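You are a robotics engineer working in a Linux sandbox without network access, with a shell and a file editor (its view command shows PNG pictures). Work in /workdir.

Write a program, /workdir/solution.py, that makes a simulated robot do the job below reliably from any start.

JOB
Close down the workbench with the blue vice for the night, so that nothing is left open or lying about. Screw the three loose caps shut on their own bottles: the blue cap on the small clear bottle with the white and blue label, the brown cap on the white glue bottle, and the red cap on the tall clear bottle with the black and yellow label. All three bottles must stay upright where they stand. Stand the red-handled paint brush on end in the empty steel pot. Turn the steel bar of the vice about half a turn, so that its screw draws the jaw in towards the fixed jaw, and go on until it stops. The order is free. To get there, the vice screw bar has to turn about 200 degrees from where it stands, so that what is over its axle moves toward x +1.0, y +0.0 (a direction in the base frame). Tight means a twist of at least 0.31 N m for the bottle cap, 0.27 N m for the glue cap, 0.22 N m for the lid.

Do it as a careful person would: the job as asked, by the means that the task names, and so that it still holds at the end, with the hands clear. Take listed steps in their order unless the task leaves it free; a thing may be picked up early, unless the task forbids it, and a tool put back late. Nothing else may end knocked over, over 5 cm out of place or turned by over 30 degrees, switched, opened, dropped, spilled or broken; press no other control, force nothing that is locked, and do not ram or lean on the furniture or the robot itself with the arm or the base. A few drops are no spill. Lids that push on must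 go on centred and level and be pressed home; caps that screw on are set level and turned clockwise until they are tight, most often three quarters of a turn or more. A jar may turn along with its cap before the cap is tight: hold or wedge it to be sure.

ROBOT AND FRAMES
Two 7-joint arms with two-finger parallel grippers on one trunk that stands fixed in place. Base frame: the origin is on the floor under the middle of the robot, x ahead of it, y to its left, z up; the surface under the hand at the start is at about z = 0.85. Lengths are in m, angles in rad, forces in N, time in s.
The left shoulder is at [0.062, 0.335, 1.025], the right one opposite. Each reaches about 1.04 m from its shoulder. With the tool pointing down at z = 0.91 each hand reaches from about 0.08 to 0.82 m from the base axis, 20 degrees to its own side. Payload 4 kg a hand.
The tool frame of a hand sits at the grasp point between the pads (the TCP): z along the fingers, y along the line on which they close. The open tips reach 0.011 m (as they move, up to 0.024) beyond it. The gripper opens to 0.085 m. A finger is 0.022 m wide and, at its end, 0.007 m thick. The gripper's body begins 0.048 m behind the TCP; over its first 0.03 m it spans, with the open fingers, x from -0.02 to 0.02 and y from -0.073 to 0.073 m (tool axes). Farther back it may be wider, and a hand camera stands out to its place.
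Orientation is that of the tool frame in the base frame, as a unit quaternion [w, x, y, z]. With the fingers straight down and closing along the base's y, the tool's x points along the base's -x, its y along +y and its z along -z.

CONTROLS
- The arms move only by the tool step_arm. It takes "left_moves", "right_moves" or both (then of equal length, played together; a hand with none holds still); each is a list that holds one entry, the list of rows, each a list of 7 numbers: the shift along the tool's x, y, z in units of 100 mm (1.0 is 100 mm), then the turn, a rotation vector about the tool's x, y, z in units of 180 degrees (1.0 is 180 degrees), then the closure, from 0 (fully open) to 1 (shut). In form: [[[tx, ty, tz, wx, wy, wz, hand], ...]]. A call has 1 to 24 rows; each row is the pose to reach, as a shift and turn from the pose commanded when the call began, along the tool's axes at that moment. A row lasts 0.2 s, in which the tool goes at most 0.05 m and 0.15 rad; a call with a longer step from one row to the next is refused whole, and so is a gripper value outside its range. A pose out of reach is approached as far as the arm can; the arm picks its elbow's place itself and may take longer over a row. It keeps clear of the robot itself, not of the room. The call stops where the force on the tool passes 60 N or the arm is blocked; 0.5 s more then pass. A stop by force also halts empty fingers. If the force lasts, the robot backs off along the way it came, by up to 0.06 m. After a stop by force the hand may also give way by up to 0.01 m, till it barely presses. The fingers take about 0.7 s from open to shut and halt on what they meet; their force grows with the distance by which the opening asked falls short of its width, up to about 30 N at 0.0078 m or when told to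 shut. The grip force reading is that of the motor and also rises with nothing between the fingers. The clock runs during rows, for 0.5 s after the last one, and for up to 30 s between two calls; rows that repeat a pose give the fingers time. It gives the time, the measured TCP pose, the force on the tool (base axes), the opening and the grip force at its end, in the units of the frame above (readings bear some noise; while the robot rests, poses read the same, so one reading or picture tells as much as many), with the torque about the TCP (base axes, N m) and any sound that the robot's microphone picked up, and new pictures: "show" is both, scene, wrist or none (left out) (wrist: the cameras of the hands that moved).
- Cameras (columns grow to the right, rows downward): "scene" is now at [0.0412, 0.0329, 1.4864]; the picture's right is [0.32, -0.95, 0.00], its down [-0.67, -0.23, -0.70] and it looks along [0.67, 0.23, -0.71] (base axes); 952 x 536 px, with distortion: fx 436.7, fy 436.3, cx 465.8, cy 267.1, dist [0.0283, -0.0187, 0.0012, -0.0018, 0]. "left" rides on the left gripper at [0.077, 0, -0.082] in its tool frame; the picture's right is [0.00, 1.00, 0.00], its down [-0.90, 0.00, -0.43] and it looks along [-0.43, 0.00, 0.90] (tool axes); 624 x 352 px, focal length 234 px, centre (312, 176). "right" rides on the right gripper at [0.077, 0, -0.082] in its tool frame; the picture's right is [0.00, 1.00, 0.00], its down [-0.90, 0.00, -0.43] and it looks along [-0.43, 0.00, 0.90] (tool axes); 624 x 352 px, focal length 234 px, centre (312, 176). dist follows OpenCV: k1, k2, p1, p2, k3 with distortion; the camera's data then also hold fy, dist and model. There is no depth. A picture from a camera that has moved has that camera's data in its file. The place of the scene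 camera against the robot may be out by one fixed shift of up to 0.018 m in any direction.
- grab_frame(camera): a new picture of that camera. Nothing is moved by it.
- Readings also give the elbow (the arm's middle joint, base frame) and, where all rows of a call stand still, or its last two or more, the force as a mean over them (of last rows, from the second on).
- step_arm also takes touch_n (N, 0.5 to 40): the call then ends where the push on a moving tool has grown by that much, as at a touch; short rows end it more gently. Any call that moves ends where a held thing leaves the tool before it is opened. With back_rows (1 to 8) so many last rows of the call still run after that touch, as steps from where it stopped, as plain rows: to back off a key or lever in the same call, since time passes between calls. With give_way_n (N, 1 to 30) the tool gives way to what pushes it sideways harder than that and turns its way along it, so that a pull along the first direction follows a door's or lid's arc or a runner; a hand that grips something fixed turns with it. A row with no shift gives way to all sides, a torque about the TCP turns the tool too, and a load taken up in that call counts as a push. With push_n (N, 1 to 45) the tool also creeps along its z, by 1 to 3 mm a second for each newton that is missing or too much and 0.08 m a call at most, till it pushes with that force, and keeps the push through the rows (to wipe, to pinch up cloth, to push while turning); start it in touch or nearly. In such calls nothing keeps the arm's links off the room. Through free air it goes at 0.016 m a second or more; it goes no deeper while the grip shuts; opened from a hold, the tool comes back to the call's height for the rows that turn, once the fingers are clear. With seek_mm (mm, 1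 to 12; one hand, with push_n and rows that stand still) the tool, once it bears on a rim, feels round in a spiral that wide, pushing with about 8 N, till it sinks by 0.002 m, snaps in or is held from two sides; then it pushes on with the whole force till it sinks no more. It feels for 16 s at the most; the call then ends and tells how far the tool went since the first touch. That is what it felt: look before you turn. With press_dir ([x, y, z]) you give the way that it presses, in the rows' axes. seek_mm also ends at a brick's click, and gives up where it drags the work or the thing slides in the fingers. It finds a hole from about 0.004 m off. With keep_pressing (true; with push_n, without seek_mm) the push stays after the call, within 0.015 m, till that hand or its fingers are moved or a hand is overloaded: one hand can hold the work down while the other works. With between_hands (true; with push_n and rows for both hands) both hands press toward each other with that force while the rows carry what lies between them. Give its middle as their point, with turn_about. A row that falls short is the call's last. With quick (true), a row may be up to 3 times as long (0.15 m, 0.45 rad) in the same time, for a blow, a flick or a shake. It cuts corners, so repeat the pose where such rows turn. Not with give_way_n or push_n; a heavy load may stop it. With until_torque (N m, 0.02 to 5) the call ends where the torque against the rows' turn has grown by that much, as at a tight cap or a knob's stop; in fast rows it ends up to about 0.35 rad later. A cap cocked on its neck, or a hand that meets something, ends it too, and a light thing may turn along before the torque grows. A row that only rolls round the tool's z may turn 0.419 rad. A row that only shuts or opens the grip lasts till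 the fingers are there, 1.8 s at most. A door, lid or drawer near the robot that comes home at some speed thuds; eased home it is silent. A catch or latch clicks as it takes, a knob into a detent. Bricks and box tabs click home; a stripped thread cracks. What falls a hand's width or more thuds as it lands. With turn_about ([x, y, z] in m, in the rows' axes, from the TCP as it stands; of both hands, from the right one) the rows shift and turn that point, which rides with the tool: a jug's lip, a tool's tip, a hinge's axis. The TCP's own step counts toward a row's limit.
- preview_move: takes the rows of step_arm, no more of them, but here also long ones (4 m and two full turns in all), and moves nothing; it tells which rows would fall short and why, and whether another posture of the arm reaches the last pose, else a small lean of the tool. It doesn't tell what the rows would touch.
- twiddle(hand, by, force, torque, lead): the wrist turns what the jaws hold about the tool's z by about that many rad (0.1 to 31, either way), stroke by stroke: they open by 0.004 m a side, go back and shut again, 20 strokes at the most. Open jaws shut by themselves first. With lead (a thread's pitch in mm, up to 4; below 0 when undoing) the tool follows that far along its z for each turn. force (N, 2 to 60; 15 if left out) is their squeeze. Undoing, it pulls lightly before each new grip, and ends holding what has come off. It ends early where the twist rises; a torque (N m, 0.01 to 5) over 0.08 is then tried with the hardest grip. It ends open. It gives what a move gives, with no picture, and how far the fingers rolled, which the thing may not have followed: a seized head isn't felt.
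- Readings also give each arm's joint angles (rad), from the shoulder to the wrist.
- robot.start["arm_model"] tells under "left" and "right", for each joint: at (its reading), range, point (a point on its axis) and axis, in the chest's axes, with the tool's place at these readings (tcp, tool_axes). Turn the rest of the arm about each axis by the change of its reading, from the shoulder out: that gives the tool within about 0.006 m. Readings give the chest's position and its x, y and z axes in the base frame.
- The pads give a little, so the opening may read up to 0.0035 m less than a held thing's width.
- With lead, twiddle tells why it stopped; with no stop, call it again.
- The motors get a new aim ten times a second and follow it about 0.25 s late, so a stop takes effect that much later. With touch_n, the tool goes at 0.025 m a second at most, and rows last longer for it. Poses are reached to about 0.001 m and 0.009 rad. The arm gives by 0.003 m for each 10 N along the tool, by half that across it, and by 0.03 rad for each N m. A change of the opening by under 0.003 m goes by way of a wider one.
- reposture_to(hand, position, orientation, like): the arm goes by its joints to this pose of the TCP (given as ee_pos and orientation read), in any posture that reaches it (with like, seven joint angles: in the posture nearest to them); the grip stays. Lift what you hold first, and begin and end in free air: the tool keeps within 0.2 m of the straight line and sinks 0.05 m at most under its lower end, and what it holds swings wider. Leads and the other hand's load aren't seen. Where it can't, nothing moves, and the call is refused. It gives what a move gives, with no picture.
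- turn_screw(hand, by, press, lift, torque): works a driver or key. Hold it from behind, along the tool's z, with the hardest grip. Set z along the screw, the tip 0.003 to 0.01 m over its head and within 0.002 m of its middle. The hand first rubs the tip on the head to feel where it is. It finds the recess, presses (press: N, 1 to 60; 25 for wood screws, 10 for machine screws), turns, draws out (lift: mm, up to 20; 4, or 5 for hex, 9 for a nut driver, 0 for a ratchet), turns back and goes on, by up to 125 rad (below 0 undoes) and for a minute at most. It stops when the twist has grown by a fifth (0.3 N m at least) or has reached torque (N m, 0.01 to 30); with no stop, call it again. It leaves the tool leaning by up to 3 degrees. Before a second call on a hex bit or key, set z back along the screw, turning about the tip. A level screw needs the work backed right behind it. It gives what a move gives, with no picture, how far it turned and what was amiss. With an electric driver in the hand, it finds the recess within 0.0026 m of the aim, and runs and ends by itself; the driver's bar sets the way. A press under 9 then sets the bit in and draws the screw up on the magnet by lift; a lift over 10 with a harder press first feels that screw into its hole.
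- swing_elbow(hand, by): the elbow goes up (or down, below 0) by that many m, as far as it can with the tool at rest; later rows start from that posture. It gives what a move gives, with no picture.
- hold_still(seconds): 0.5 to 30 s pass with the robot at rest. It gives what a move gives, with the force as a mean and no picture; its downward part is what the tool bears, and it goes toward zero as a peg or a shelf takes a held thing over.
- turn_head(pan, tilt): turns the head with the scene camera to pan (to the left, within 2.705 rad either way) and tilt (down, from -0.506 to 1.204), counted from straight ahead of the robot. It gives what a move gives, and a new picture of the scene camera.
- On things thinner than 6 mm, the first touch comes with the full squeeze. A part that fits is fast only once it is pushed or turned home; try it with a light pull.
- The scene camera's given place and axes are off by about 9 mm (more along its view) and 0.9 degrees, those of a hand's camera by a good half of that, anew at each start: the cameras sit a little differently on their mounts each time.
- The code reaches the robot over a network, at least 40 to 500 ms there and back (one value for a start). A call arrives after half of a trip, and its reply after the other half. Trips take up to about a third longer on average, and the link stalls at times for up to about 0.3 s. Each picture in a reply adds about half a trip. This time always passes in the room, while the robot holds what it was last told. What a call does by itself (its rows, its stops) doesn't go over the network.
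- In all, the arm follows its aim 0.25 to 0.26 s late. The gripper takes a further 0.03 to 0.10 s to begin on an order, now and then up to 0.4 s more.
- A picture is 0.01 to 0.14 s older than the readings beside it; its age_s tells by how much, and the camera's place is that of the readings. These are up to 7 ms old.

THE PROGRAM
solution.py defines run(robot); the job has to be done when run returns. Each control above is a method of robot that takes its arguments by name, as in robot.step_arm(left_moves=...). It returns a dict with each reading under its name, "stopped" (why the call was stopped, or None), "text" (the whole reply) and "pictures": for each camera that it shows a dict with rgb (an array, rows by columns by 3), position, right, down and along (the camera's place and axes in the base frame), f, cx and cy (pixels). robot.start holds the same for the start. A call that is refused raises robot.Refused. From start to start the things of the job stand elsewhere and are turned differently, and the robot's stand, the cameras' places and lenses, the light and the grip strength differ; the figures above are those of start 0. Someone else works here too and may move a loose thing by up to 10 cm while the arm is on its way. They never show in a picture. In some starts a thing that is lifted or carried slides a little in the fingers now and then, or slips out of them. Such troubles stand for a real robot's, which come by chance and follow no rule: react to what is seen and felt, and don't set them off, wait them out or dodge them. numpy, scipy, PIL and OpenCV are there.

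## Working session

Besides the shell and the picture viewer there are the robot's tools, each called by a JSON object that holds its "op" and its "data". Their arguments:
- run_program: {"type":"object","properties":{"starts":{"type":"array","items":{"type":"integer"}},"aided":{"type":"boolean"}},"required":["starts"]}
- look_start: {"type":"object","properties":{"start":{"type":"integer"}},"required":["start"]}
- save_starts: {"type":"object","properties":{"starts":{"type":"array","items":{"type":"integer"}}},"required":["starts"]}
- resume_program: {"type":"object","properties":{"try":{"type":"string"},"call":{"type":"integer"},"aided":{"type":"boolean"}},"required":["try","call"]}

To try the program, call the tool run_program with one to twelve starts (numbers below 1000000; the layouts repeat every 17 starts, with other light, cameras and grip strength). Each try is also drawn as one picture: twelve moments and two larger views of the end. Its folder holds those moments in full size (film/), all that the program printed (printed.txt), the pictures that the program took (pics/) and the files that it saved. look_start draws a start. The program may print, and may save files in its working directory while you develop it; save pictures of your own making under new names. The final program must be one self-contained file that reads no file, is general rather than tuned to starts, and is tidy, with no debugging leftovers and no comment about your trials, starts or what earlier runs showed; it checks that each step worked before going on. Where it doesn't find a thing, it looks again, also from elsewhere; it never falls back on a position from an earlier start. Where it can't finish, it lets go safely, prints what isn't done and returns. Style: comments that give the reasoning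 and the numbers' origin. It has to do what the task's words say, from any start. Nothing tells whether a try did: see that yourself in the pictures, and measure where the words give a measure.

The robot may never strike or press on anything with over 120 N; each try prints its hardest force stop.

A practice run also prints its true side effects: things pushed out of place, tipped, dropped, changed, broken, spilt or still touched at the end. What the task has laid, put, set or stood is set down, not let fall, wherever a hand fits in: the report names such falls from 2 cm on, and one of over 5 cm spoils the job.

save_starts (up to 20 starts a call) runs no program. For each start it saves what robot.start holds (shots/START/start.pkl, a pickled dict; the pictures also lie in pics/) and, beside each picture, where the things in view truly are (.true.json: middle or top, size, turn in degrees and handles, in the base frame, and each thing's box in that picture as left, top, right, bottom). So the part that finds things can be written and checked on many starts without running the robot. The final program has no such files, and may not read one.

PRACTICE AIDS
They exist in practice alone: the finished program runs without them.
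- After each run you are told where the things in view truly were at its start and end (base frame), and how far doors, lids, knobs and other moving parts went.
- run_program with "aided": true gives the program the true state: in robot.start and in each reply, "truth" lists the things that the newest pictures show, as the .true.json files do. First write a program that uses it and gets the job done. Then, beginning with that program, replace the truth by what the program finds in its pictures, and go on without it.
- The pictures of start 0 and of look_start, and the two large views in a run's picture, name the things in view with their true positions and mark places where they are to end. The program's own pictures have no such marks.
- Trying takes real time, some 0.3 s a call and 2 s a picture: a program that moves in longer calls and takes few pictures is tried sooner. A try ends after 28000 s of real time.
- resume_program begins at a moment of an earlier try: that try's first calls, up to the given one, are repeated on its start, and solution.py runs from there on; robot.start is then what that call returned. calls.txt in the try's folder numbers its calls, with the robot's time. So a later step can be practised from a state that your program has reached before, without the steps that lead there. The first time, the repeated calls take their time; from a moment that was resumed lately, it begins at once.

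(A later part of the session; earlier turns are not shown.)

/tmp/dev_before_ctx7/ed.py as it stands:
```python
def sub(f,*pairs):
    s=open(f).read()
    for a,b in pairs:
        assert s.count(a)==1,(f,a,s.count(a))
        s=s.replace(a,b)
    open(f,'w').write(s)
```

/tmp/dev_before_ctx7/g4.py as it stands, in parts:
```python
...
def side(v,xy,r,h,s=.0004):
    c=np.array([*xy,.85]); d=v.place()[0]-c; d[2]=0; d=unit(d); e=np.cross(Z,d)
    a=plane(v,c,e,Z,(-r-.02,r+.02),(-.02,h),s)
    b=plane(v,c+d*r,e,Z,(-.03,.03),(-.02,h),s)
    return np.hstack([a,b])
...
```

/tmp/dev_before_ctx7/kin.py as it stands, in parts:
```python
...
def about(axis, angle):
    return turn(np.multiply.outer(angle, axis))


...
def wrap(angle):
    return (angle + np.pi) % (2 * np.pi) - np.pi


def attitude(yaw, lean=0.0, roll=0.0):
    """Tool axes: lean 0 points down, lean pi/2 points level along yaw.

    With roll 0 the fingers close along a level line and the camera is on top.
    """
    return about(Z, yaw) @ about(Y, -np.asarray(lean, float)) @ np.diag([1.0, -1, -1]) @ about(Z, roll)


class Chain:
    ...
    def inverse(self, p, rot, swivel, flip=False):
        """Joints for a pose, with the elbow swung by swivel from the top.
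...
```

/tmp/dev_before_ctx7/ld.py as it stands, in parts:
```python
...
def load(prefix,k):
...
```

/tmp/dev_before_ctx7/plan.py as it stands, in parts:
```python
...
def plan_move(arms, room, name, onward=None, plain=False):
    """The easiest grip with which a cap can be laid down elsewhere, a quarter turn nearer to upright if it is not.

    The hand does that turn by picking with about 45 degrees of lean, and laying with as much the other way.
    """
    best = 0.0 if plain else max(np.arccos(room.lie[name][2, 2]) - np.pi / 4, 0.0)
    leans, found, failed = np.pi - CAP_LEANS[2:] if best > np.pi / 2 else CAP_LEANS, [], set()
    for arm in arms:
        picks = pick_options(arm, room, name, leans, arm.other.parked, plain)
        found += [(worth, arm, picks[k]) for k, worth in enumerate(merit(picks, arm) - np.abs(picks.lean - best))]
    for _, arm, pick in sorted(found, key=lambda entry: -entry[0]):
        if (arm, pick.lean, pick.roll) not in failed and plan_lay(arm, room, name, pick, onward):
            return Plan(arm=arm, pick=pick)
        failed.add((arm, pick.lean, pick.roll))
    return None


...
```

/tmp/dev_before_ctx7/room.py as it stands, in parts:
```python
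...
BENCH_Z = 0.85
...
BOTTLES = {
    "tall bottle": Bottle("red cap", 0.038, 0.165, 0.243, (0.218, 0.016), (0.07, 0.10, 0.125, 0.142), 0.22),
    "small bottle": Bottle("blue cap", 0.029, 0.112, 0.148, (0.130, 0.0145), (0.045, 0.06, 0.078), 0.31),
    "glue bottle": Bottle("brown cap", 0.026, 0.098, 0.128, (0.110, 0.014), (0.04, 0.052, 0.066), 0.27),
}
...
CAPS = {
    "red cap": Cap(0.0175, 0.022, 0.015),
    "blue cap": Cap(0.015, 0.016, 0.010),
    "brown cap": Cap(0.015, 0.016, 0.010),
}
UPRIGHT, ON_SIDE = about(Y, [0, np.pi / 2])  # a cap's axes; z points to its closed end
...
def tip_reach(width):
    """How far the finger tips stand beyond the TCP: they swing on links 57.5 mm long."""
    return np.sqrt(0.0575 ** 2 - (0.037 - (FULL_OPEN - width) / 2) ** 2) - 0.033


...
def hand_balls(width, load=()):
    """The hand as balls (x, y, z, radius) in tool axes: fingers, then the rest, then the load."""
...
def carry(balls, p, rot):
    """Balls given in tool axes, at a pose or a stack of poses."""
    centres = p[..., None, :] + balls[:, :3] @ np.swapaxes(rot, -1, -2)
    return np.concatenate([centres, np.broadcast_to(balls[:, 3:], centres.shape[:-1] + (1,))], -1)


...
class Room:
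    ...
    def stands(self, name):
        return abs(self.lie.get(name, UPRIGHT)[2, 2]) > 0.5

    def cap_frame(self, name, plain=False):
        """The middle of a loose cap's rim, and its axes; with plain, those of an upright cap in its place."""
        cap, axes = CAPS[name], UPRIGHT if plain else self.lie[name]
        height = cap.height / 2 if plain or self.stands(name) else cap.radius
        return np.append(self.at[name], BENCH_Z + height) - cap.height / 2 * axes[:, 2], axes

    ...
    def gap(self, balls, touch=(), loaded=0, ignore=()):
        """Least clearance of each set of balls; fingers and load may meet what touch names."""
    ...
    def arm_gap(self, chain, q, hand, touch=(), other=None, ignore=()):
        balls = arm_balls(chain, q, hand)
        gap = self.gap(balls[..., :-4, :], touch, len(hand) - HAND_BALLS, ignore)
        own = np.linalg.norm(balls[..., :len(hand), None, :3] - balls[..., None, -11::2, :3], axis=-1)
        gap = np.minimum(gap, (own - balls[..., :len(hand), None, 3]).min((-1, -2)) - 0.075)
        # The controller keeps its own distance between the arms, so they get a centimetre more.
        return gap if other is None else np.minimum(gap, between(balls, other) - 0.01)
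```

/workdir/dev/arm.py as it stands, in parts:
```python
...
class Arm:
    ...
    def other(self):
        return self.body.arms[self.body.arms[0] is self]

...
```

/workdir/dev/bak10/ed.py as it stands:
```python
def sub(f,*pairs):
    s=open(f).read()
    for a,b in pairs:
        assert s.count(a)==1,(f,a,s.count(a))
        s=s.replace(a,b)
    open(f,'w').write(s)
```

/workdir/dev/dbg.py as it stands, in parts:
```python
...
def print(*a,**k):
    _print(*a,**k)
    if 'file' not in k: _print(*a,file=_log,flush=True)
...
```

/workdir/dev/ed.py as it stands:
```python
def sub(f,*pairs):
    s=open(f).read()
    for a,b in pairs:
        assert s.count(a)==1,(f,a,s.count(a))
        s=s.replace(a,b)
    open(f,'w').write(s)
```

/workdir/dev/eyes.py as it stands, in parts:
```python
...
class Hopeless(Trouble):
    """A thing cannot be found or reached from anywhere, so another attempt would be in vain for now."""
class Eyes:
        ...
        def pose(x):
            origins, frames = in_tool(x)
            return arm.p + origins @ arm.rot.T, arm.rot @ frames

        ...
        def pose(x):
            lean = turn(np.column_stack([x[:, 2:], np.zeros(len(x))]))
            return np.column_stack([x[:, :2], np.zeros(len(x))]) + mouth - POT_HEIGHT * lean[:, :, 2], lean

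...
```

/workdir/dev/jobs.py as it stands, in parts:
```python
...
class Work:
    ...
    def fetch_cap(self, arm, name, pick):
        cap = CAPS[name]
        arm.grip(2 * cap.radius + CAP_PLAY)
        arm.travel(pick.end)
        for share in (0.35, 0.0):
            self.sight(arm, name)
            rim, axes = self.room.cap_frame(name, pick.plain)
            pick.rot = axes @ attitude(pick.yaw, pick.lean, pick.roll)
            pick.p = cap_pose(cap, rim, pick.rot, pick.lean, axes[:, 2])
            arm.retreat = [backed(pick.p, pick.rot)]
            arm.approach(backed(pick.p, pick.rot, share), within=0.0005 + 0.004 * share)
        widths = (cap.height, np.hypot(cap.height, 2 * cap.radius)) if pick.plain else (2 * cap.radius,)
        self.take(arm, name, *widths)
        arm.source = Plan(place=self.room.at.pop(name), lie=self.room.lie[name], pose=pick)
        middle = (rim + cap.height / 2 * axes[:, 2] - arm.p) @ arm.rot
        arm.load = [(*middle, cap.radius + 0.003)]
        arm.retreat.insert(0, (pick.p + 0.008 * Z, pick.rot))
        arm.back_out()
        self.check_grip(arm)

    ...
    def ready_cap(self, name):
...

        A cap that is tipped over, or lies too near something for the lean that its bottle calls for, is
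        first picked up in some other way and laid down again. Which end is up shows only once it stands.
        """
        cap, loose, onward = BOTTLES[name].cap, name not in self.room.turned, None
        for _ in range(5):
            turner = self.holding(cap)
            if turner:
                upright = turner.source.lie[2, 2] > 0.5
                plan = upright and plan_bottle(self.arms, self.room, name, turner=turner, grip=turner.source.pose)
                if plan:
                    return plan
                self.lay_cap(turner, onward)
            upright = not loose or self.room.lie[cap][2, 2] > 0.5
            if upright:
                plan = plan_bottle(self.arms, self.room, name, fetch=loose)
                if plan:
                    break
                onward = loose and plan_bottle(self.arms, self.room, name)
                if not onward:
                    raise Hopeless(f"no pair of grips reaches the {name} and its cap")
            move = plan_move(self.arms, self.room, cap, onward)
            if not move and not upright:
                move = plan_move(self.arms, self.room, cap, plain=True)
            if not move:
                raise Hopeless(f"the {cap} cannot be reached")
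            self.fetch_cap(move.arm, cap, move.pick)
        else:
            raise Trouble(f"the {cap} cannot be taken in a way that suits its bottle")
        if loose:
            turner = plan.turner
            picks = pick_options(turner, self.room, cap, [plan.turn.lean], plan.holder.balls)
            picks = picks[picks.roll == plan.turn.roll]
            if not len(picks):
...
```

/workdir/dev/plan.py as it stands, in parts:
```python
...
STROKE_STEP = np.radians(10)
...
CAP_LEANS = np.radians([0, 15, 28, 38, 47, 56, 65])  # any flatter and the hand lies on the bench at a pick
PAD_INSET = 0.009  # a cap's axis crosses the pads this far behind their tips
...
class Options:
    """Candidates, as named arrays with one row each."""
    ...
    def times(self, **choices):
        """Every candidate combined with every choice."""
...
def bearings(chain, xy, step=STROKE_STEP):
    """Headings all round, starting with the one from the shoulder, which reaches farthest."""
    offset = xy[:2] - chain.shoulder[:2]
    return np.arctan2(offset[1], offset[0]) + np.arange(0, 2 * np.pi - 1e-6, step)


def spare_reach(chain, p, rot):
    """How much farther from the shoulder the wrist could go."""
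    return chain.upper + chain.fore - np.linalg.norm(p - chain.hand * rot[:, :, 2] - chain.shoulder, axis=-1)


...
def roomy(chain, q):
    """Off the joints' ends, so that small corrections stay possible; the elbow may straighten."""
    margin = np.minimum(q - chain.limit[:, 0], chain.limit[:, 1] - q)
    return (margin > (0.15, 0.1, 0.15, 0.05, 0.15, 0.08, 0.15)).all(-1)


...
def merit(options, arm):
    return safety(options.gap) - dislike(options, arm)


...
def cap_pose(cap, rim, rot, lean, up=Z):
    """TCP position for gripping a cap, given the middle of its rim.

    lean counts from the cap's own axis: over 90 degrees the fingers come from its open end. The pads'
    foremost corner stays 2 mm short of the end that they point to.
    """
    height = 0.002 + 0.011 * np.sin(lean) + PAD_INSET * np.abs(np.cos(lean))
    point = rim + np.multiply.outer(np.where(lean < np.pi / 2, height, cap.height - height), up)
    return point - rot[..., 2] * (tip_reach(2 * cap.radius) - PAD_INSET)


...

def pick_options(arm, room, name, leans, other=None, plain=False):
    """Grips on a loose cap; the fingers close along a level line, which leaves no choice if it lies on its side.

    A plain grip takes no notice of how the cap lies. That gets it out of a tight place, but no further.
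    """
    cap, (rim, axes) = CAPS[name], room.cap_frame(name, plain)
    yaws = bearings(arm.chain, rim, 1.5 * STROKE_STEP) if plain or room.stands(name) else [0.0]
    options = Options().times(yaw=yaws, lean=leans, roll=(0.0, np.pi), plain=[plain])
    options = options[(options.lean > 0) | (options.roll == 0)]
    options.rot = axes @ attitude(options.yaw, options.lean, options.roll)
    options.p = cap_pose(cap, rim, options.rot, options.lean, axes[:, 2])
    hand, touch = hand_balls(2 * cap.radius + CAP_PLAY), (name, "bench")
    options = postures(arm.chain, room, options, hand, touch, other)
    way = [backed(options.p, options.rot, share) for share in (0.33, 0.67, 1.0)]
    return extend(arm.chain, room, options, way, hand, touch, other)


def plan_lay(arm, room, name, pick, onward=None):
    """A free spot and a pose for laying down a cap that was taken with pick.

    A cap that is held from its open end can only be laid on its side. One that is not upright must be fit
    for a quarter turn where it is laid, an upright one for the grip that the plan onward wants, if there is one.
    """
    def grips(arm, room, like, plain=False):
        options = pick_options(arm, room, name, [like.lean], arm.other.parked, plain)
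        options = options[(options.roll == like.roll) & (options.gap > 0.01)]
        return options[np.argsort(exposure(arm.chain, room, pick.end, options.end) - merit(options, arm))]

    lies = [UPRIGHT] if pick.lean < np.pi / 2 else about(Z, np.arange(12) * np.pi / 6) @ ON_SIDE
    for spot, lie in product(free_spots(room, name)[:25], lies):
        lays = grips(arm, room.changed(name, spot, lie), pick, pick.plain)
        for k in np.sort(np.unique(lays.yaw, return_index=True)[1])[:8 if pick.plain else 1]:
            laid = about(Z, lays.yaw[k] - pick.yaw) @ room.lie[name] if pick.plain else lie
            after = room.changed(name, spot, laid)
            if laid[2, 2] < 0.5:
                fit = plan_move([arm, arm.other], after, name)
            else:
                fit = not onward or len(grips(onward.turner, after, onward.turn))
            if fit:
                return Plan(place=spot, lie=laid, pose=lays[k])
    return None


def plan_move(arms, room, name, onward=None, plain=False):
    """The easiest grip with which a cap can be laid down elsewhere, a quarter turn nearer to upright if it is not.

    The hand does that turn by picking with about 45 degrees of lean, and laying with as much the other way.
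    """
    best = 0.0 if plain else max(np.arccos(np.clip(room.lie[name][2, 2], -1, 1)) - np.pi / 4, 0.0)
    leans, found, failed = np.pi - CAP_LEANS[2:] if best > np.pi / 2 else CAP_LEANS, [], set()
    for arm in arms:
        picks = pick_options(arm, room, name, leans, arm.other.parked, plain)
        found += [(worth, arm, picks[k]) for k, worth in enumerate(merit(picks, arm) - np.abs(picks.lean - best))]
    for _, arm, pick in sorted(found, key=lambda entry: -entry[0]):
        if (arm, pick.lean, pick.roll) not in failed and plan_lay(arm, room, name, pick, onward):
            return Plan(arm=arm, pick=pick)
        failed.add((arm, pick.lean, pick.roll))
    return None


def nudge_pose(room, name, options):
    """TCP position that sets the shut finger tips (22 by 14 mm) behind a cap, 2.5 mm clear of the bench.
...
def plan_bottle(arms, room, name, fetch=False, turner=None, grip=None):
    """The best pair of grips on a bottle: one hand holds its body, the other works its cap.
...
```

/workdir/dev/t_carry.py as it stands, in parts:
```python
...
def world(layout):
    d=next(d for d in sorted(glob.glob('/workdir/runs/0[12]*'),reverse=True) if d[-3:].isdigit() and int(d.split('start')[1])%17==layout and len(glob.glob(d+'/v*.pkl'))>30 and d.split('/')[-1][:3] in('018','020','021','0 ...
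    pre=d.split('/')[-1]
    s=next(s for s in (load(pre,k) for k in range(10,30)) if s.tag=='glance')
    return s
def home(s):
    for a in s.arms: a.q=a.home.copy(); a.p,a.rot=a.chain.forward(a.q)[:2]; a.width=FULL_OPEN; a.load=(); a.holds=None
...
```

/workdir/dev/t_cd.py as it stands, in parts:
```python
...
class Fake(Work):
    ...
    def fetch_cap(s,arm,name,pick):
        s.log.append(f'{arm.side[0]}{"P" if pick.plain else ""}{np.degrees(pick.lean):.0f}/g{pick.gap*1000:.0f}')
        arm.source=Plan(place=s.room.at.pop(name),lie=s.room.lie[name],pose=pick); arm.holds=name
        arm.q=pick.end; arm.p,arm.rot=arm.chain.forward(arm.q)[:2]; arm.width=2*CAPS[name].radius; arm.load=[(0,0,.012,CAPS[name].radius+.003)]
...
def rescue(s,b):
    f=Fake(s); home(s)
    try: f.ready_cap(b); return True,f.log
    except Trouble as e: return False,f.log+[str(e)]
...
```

View /workdir/dev/v.jpg

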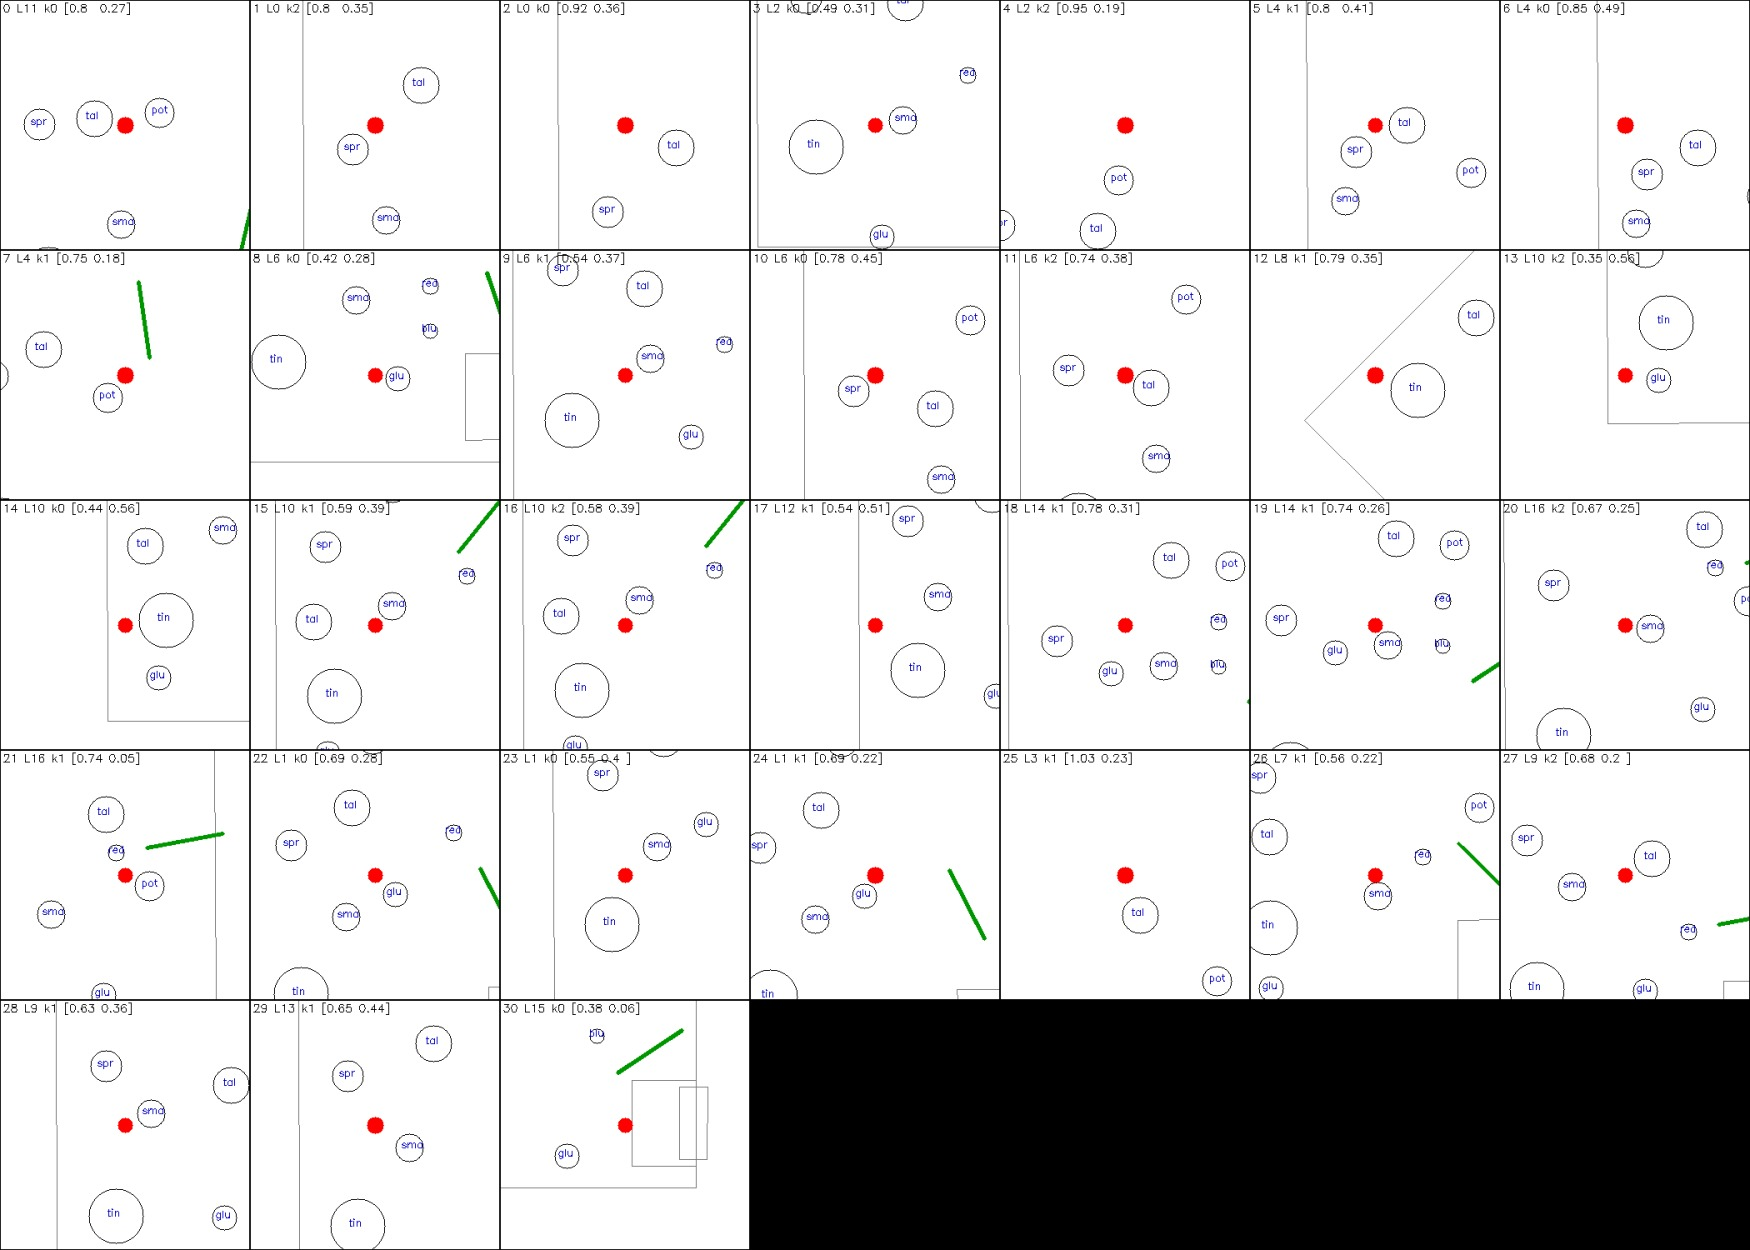

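```bash
cd /workdir/dev; cat > t_n3.py <<'E'
from t_cd import *
res=[r for k in (0,1) for r in pickle.load(open(f'cd_{k}.pkl','rb'))]
bad=[r for r in res if not r['ok'] and r['at']]
s=world(11); at=dict(s.room.at); at.pop('blue cap'); at.pop('brown cap'); at['red cap']=np.array([.8,.272])
bad.insert(0,dict(L=11,b='tall bottle',at=at,lie=UPRIGHT,kind=0))
dg=lambda a:int(round(np.degrees(wrap(a))))
rng=np.random.default_rng(0)
for i,r in list(enumerate(bad))[int(sys.argv[1])::2]:
    s=world(r['L']); n=BOTTLES[r['b']].cap; cap=CAPS[n]; room=s.room; room.at=dict(r['at']); room.lie=dict.fromkeys(CAPS,UPRIGHT); room.lie[n]=r['lie']; home(s)
    out=[]
    for smax,play in ((0,.018),(0,.01),(20,.01),(40,.01)):
        N=12000; o=Options(yaw=rng.uniform(0,2*np.pi,N),lean=np.radians(rng.uniform(-65,65,N)),slant=np.radians(rng.uniform(-smax,smax,N)))
        o.rot=attitude(o.yaw,o.lean)@about(X,o.slant); w=2*cap.radius+play
        low=.002+np.abs(o.rot[:,2,:2])@(.011,w/2+.007*(smax>0))
        o.p=np.append(room.at[n],BENCH_Z)+low[:,None]*Z+.006*o.rot[:,:,2]*(1,1,0)-tip_reach(2*cap.radius)*o.rot[:,:,2]
        hand=hand_balls(w); o.hg=room.gap(carry(hand,o.p,o.rot),(n,'bench')); best=(-1,None); hb=-1
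        for a in s.arms:
            sp=spare_reach(a.chain,o.p,o.rot); c=o[(sp>0)&(sp<.495)]
            if not len(c): continue
            c=c[np.argsort(-c.hg)[:500]]; hb=max(hb,c.hg[0]); c=c.times(swivel=(0.0,-.45,.45,-.9,.9),flip=(False,True))
            c.q,met=a.chain.inverse(c.p,c.rot,c.swivel,c.flip); c=c[met&roomy(a.chain,c.q)]
            if not len(c): continue
            g=room.arm_gap(a.chain,c.q,hand,(n,'bench'),a.other.parked); k=g.argmax()
            if g[k]>best[0]: best=(g[k],f'{a.side[0]} y{dg(c.yaw[k])} l{dg(c.lean[k])} s{dg(c.slant[k])}')
        out.append(f'[{hb*1000:.0f}/{best[0]*1000:.0f} {best[1]}]')
    print(i,'k',r['kind'],*out,flush=True)
E
export OMP_NUM_THREADS=1; (timeout 500 python3 t_n3.py 0 > n0.txt 2>&1 &) ; timeout 500 python3 t_n3.py 1 > n1.txt 2>&1; sleep 25; cat n0.txt n1.txt | sort -n
```

```text
0 k 0 [-2/-2 l y25 l64 s0] [-1/-1 l y27 l64 s0] [8/8 l y-73 l-12 s19] [14/14 l y-100 l-12 s35]
1 k 2 [0/0 l y68 l65 s0] [3/3 l y66 l63 s0] [10/10 l y-74 l-28 s17] [13/13 l y-59 l-24 s34]
2 k 0 [4/2 l y-14 l27 s0] [2/2 l y-14 l27 s0] [7/7 l y44 l25 s-18] [9/9 l y62 l11 s-24]
3 k 0 [-1/-1 l y67 l-16 s0] [0/0 l y-145 l47 s0] [7/7 l y75 l-21 s17] [17/17 l y-77 l11 s-38]
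4 k 2 [-1/-1 l y146 l-37 s0] [-2/-2 l y148 l-38 s0] [-0/-0 l y-170 l-44 s-14] [5/3 l y160 l-42 s17]
5 k 1 [-29/-29 l y-180 l-37 s0] [-29/-29 l y-156 l-64 s0] [-22/-22 l y150 l-23 s-20] [-15/-15 l y-68 l-8 s36]
6 k 0 [-9/-9 l y61 l25 s0] [-14/-14 l y57 l24 s0] [-12/-12 l y48 l26 s6] [-13/-13 l y63 l25 s-2]
7 k 1 [14/14 l y143 l2 s0] [12/12 l y143 l1 s0] [17/17 l y-40 l-9 s18] [19/19 r y149 l16 s-36]
8 k 0 [13/13 l y-112 l36 s0] [12/12 l y-98 l35 s0] [15/15 l y-90 l33 s-19] [16/16 l y-90 l34 s-17]
9 k 1 [5/5 l y88 l-17 s0] [7/7 l y86 l-19 s0] [12/12 l y99 l-19 s15] [18/14 l y-63 l4 s35]
10 k 0 [-8/-8 l y90 l37 s0] [-9/-9 l y89 l36 s0] [2/2 l y-62 l-20 s12] [-1/-1 l y-21 l-7 s24]
11 k 2 [-10/-11 l y120 l-26 s0] [-9/-9 l y121 l-26 s0] [-4/-5 l y101 l-28 s-18] [4/4 l y-118 l5 s39]
12 k 1 [-6/-6 l y-22 l63 s0] [-4/-4 l y-21 l65 s0] [-4/-4 l y-28 l59 s6] [3/3 l y-120 l-7 s39]
13 k 2 [-7/-7 l y-131 l-11 s0] [-7/-7 l y-131 l-12 s0] [-3/-3 l y-113 l-22 s18] [-3/-3 l y-97 l-18 s21]
14 k 0 [-21/-21 l y-133 l-2 s0] [-20/-20 l y-130 l-4 s0] [-12/-12 l y-41 l6 s17] [-9/-9 l y-42 l10 s22]
15 k 1 [0/0 l y-3 l34 s0] [-0/-0 l y-3 l33 s0] [7/7 l y-64 l13 s19] [11/11 l y-44 l17 s34]
16 k 2 [8/8 l y4 l34 s0] [8/8 l y5 l34 s0] [11/11 l y-12 l37 s17] [19/19 l y-36 l16 s35]
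17 k 1 [2/2 l y142 l42 s0] [3/3 l y-36 l-42 s0] [2/2 l y149 l39 s-7] [2/2 l y-34 l-42 s3]
18 k 1 [21/21 l y20 l2 s0] [22/22 l y36 l1 s0] [25/25 l y34 l-1 s-3] [18/18 l y-61 l8 s-2]
19 k 1 [-5/-5 l y76 l-17 s0] [-4/-4 l y77 l-18 s0] [4/4 l y-166 l11 s18] [5/5 l y-168 l11 s18]
20 k 2 [12/11 l y98 l-23 s0] [11/10 l y98 l-23 s0] [15/13 l y82 l-20 s-14] [16/16 l y73 l-18 s-22]
21 k 1 [-4/-4 l y-69 l12 s0] [-0/-0 l y-68 l19 s0] [12/12 l y-136 l15 s17] [15/15 l y33 l-32 s-36]
22 k 0 [3/2 l y-123 l27 s0] [3/3 l y-123 l28 s0] [9/9 l y81 l-13 s10] [9/9 l y85 l-12 s12]
23 k 0 [4/2 l y-4 l-7 s0] [5/2 l y-9 l-12 s0] [11/9 l y-15 l-10 s-10] [13/6 l y-23 l-11 s-13]
24 k 1 [6/6 l y-56 l-18 s0] [5/5 l y-54 l-17 s0] [11/10 l y-39 l-19 s8] [16/15 l y163 l15 s-36]
25 k 1 [-31/-31 l y-5 l60 s0] [-29/-29 l y145 l-65 s0] [-27/-27 l y-53 l63 s16] [-24/-27 l y-70 l59 s33]
26 k 1 [14/13 l y8 l-35 s0] [11/10 l y7 l-29 s0] [11/11 l y7 l-35 s0] [11/10 l y5 l-29 s-5]
27 k 2 [6/6 l y142 l-21 s0] [7/7 l y141 l-21 s0] [11/11 l y128 l-22 s-14] [17/17 l y113 l-20 s-32]
28 k 1 [9/6 l y-26 l34 s0] [8/6 l y-26 l34 s0] [12/12 l y116 l-18 s-14] [16/16 l y108 l-16 s-20]
29 k 1 [12/10 l y86 l-7 s0] [14/9 l y85 l-8 s0] [16/13 l y-158 l-6 s12] [18/18 l y49 l12 s-33]
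30 k 0 [5/5 l y89 l-43 s0] [4/4 l y87 l-47 s0] [7/7 l y-72 l27 s-20] [7/7 l y-65 l36 s-27]
```

```bash
cd /workdir/dev; cp plan.py plan_nudge_version.py; cp bak10/plan.py plan.py; python3 - <<'E'
from ed import sub
sub('kin.py',('''def attitude(yaw, lean=0.0, roll=0.0):''','''def attitude(yaw, lean=0.0, roll=0.0, slant=0.0):'''),
('''    With roll 0 the fingers close along a level line and the camera is on top.
    """
    return about(Z, yaw) @ about(Y, -np.asarray(lean, float)) @ np.diag([1.0, -1, -1]) @ about(Z, roll)''',
'''    With roll 0 the camera is on top. The fingers close along a level line, unless slant tips the hand sideways.
    """
    down = np.diag([1.0, -1, -1])
    return about(Z, yaw) @ about(X, slant) @ about(Y, -np.asarray(lean, float)) @ down @ about(Z, roll)'''))
sub('plan.py',
('''    foremost corner stays 2 mm short of the end that they point to.
    """
    height = 0.002 + 0.011 * np.sin(lean) + PAD_INSET * np.abs(np.cos(lean))
''','''    foremost corner stays 2 mm short of the end that they point to, also where the hand slants.
    """
    height = 0.002 + 0.011 * np.sin(lean) + PAD_INSET * np.abs(np.cos(lean))
    height = height + (cap.radius + 0.007) * np.abs(rot[..., 1] @ up)
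'''),
('''def pick_options(arm, room, name, leans, other=None, plain=False):
    """Grips on a loose cap; the fingers close along a level line, which leaves no choice if it lies on its side.

    A plain grip takes no notice of how the cap lies. That gets it out of a tight place, but no further.
    """
    cap, (rim, axes) = CAPS[name], room.cap_frame(name, plain)
    yaws = bearings(arm.chain, rim, 1.5 * STROKE_STEP) if plain or room.stands(name) else [0.0]
    options = Options().times(yaw=yaws, lean=leans, roll=(0.0, np.pi), plain=[plain])
    options = options[(options.lean > 0) | (options.roll == 0)]
    options.rot = axes @ attitude(options.yaw, options.lean, options.roll)
''','''def pick_options(arm, room, name, leans, other=None, plain=False, slants=(0.0,), step=1.5 * STROKE_STEP):
    """Grips on a loose cap; the fingers close along a level line, which leaves no choice if it lies on its side.

    A plain grip takes no notice of how the cap lies, and may slant. That gets it out of a tight place, but no further.
    """
    cap, (rim, axes) = CAPS[name], room.cap_frame(name, plain)
    yaws = bearings(arm.chain, rim, step) if plain or room.stands(name) else [0.0]
    options = Options().times(yaw=yaws, lean=leans, roll=(0.0, np.pi), slant=slants, plain=[plain])
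    options = options[(options.lean > 0) | (options.roll == 0)]
    options.rot = axes @ attitude(options.yaw, options.lean, options.roll, options.slant)
'''),
('''[like.lean], arm.other.parked, plain)''','''[like.lean], arm.other.parked, plain, [like.slant])'''),
('''def plan_move(arms, room, name, onward=None, plain=False):''','''def plan_move(arms, room, name, onward=None, plain=False, fine=False):'''),
('''    best = 0.0 if plain else max(np.arccos(room.lie[name][2, 2]) - np.pi / 4, 0.0)
    leans, found, failed = np.pi - CAP_LEANS[2:] if best > np.pi / 2 else CAP_LEANS, [], set()
    for arm in arms:
        picks = pick_options(arm, room, name, leans, arm.other.parked, plain)
        found += [(worth, arm, picks[k]) for k, worth in enumerate(merit(picks, arm) - np.abs(picks.lean - best))]
    for _, arm, pick in sorted(found, key=lambda entry: -entry[0]):
        if (arm, pick.lean, pick.roll) not in failed and plan_lay(arm, room, name, pick, onward):
''','''    best = 0.0 if plain else max(np.arccos(np.clip(room.lie[name][2, 2], -1, 1)) - np.pi / 4, 0.0)
    leans, found, failed = np.pi - CAP_LEANS[2:] if best > np.pi / 2 else CAP_LEANS, [], set()
    # The hand may slant as far as leaves the higher pad 5 mm of the cap's side: 14 degrees, or 21 for the red cap.
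    most, sampling = np.arcsin((CAPS[name].height - 0.007) / (2 * CAPS[name].radius + 0.007)), {}
    if fine:
        leans, sampling = np.radians(np.arange(0, 66, 4)), {"slants": np.linspace(-most, most, 5), "step": 0.07}
    for arm in arms:
        picks = pick_options(arm, room, name, leans, arm.other.parked, plain, **sampling)
        worth = merit(picks, arm) - np.abs(picks.lean - best) - 2 * np.abs(picks.slant)
        found += [(worth[k], arm, picks[k]) for k in range(len(picks))]
    for _, arm, pick in sorted(found, key=lambda entry: -entry[0]):
        if (arm, pick.lean, pick.roll) not in failed and plan_lay(arm, room, name, pick, onward):
'''))
sub('jobs.py',('axes @ attitude(pick.yaw, pick.lean, pick.roll)','axes @ attitude(pick.yaw, pick.lean, pick.roll, pick.slant)'),
('''                upright = turner.source.lie[2, 2] > 0.5
                plan = upright and plan_bottle(''','''                proper = turner.source.lie[2, 2] > 0.5 and not turner.source.pose.plain
                plan = proper and plan_bottle('''),
('''            if not move:
                raise Hopeless(f"the {cap} cannot be reached")''','''            move = move or plan_move(self.arms, self.room, cap, onward, plain=True, fine=True)
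            if not move:
                raise Hopeless(f"the {cap} cannot be reached")'''))
E
sed -i 's|{np.degrees(pick.lean):.0f}/g|{np.degrees(pick.lean):.0f}s{np.degrees(pick.slant):.0f}/g|' t_cd.py
cat > t_n.py <<'E'
from t_cd import *
res=[r for k in (0,1) for r in pickle.load(open(f'cd_{k}.pkl','rb'))]
bad=[r for r in res if not r['ok'] and r['at']]
s=world(11); at=dict(s.room.at); at.pop('blue cap'); at.pop('brown cap'); at['red cap']=np.array([.8,.272])
bad.insert(0,dict(L=11,b='tall bottle',at=at,lie=UPRIGHT,kind=0))
for i,r in list(enumerate(bad))[int(sys.argv[1])::int(sys.argv[2])]:
    s=world(r['L']); n=BOTTLES[r['b']].cap; s.room.at=dict(r['at']); s.room.lie=dict.fromkeys(CAPS,UPRIGHT); s.room.lie[n]=r['lie']; home(s); t=time.time()
    out=rescue(s,r['b'])
    print(i,r['L'],n[:3],r['at'][n],'kind',r['kind'],out,'%.0fs'%(time.time()-t),flush=True)
E
export OMP_NUM_THREADS=1; (timeout 500 python3 t_n.py 0 2 > n0.txt 2>&1 &) ; timeout 500 python3 t_n.py 1 2 > n1.txt 2>&1; while pgrep -f t_n.py >/dev/null; do sleep 3; done; cat n0.txt n1.txt | sort -n
```

```text
                                                                                   ^^^^^^^^^^
                                                                                   ^^^^^^^^^^
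                                                     ~~~~~~~~^^^^^^^^^^^^^^^^^^^^^^^^^^^^^^^
                                                     ~~~~~~~~^^^^^^^^^^^^^^^^^^^^^^^^^^^^^^^
                            ~~~~~^^^^^^^^^^^^^^^^^^^^^^^^^^^^^^^^^^^
                            ~~~~~^^^^^^^^^^^^^^^^^^^^^^^^^^^^^^^^^^^
                   ~~~~~~~~~^^^^^^^^^^^^^^^^^^^^^^^^^^^^^^^^^^^^^^^^^^^^^^^^^^^^^^^^^^
                   ~~~~~~~~~^^^^^^^^^^^^^^^^^^^^^^^^^^^^^^^^^^^^^^^^^^^^^^^^^^^^^^^^^^
         ~~~~~~~~~~~^^^
         ~~~~~~~~~~~^^^
    fit = not onward or len(grips(onward.turner, after, onward.turn))
    fit = not onward or len(grips(onward.turner, after, onward.turn))
    if (arm, pick.lean, pick.roll) not in failed and plan_lay(arm, room, name, pick, onward):
    if (arm, pick.lean, pick.roll) not in failed and plan_lay(arm, room, name, pick, onward):
    move = move or plan_move(self.arms, self.room, cap, onward, plain=True, fine=True)
    move = move or plan_move(self.arms, self.room, cap, onward, plain=True, fine=True)
    options = pick_options(arm, room, name, [like.lean], arm.other.parked, plain, [like.slant])
    options = pick_options(arm, room, name, [like.lean], arm.other.parked, plain, [like.slant])
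    out=rescue(s,r['b'])
    out=rescue(s,r['b'])
    try: f.ready_cap(b); return True,f.log
    try: f.ready_cap(b); return True,f.log
  File "/workdir/dev/jobs.py", line 150, in ready_cap
  File "/workdir/dev/jobs.py", line 150, in ready_cap
  File "/workdir/dev/plan.py", line 175, in grips
  File "/workdir/dev/plan.py", line 175, in grips
  File "/workdir/dev/plan.py", line 188, in plan_lay
  File "/workdir/dev/plan.py", line 188, in plan_lay
  File "/workdir/dev/plan.py", line 210, in plan_move
  File "/workdir/dev/plan.py", line 210, in plan_move
  File "/workdir/dev/t_cd.py", line 21, in rescue
  File "/workdir/dev/t_cd.py", line 21, in rescue
  File "/workdir/dev/t_n.py", line 8, in <module>
  File "/workdir/dev/t_n.py", line 8, in <module>
AttributeError: 'Options' object has no attribute 'slant'
AttributeError: 'Options' object has no attribute 'slant'
Traceback (most recent call last):
Traceback (most recent call last):
1 0 red [0.8  0.35] kind 2 (True, ['lP24s-21/g10', 'r133s0/g38', 'l47s0/g32', 'l56s0/g29']) 5s
```

```bash
cd /workdir/dev; python3 - <<'E'
from ed import sub
sub('plan.py',('''    def grips(arm, room, like, plain=False):
        options = pick_options(arm, room, name, [like.lean], arm.other.parked, plain, [like.slant])''','''    def grips(arm, room, like, plain=False, slant=0.0):
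        options = pick_options(arm, room, name, [like.lean], arm.other.parked, plain, [slant])'''),
('pick, pick.plain)','pick, pick.plain, pick.slant)'))
E
export OMP_NUM_THREADS=1; (timeout 500 python3 t_n.py 0 2 > n0.txt 2>&1 &) ; timeout 500 python3 t_n.py 1 2 > n1.txt 2>&1; while pgrep -f t_n.py >/dev/null; do sleep 3; done; cat n0.txt n1.txt | sort -n | cut -c1-170
```

```text
0 11 red [0.8  0.27] kind 0 (True, ['lP12s-21/g8', 'l38s0/g38']) 5s
1 0 red [0.8  0.35] kind 2 (True, ['lP24s-21/g10', 'r133s0/g38', 'l47s0/g32', 'l56s0/g29']) 5s
2 0 red [0.92 0.36] kind 0 (True, ['lP20s-21/g7', 'l56s0/g31']) 9s
3 2 blu [0.49 0.31] kind 0 (True, ['lP20s-14/g7', 'l0s0/g33']) 16s
4 2 red [0.95 0.19] kind 2 (False, ['the red cap cannot be reached']) 0s
5 4 blu [0.8  0.41] kind 1 (False, ['the blue cap cannot be reached']) 0s
6 4 red [0.85 0.49] kind 0 (False, ['the red cap cannot be reached']) 3s
7 4 red [0.75 0.18] kind 1 (True, ['lP4s-10/g15', 'r56s0/g31', 'l38s0/g38']) 4s
8 6 bro [0.42 0.28] kind 0 (True, ['lP20s-7/g9', 'l28s0/g39']) 17s
9 6 blu [0.54 0.37] kind 1 (True, ['lP16s0/g4', 'r65s0/g28', 'l0s0/g40']) 7s
10 6 red [0.78 0.45] kind 0 (False, ['the red cap cannot be reached']) 6s
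11 6 red [0.74 0.38] kind 2 (False, ['the red cap cannot be reached']) 0s
12 8 red [0.79 0.35] kind 1 (False, ['the red cap cannot be reached']) 0s
13 10 bro [0.35 0.56] kind 2 (False, ['the brown cap cannot be reached']) 0s
14 10 bro [0.44 0.56] kind 0 (False, ['the brown cap cannot be reached']) 5s
15 10 blu [0.59 0.39] kind 1 (True, ['lP16s14/g5', 'l47s0/g36', 'l0s0/g40']) 8s
16 10 blu [0.58 0.39] kind 2 (True, ['lP12s14/g7', 'r133s0/g38', 'l65s0/g34', 'l0s0/g40']) 9s
17 12 blu [0.54 0.51] kind 1 (False, ['the blue cap cannot be reached']) 0s
18 14 bro [0.78 0.31] kind 1 (True, ['lP4s7/g17', 'r56s0/g25', 'l15s0/g42']) 7s
19 14 bro [0.74 0.26] kind 1 (False, ['the brown cap cannot be reached']) 0s
20 16 blu [0.67 0.25] kind 2 (True, ['lP20s7/g9', 'l142s0/g36', 'l65s0/g18', 'l15s0/g37']) 8s
21 16 blu [0.74 0.05] kind 1 (True, ['lP12s14/g11', 'l65s0/g8', 'l15s0/g37']) 9s
22 1 blu [0.69 0.28] kind 0 (True, ['lP12s-7/g5', 'l0s0/g40']) 12s
23 1 blu [0.55 0.4 ] kind 0 (True, ['lP8s7/g6', 'l0s0/g40']) 12s
24 1 red [0.69 0.22] kind 1 (True, ['lP16s-21/g10', 'l56s0/g31', 'l47s0/g35']) 2s
25 3 red [1.03 0.23] kind 1 (False, ['the red cap cannot be reached']) 0s
26 7 blu [0.56 0.22] kind 1 (True, ['lP24s0/g9', 'r65s0/g26', 'l15s0/g40']) 9s
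27 9 blu [0.68 0.2 ] kind 2 (True, ['lP24s14/g13', 'l142s0/g33', 'l65s0/g14', 'l0s0/g40']) 11s
28 9 blu [0.63 0.36] kind 1 (True, ['lP16s14/g7', 'l65s0/g13', 'l0s0/g40']) 7s
29 13 red [0.65 0.44] kind 1 (True, ['lP8s10/g9', 'l65s0/g30', 'l38s0/g38']) 5s
30 15 bro [0.38 0.06] kind 0 (True, ['lP16s-14/g5', 'l0s0/g40']) 23s
```

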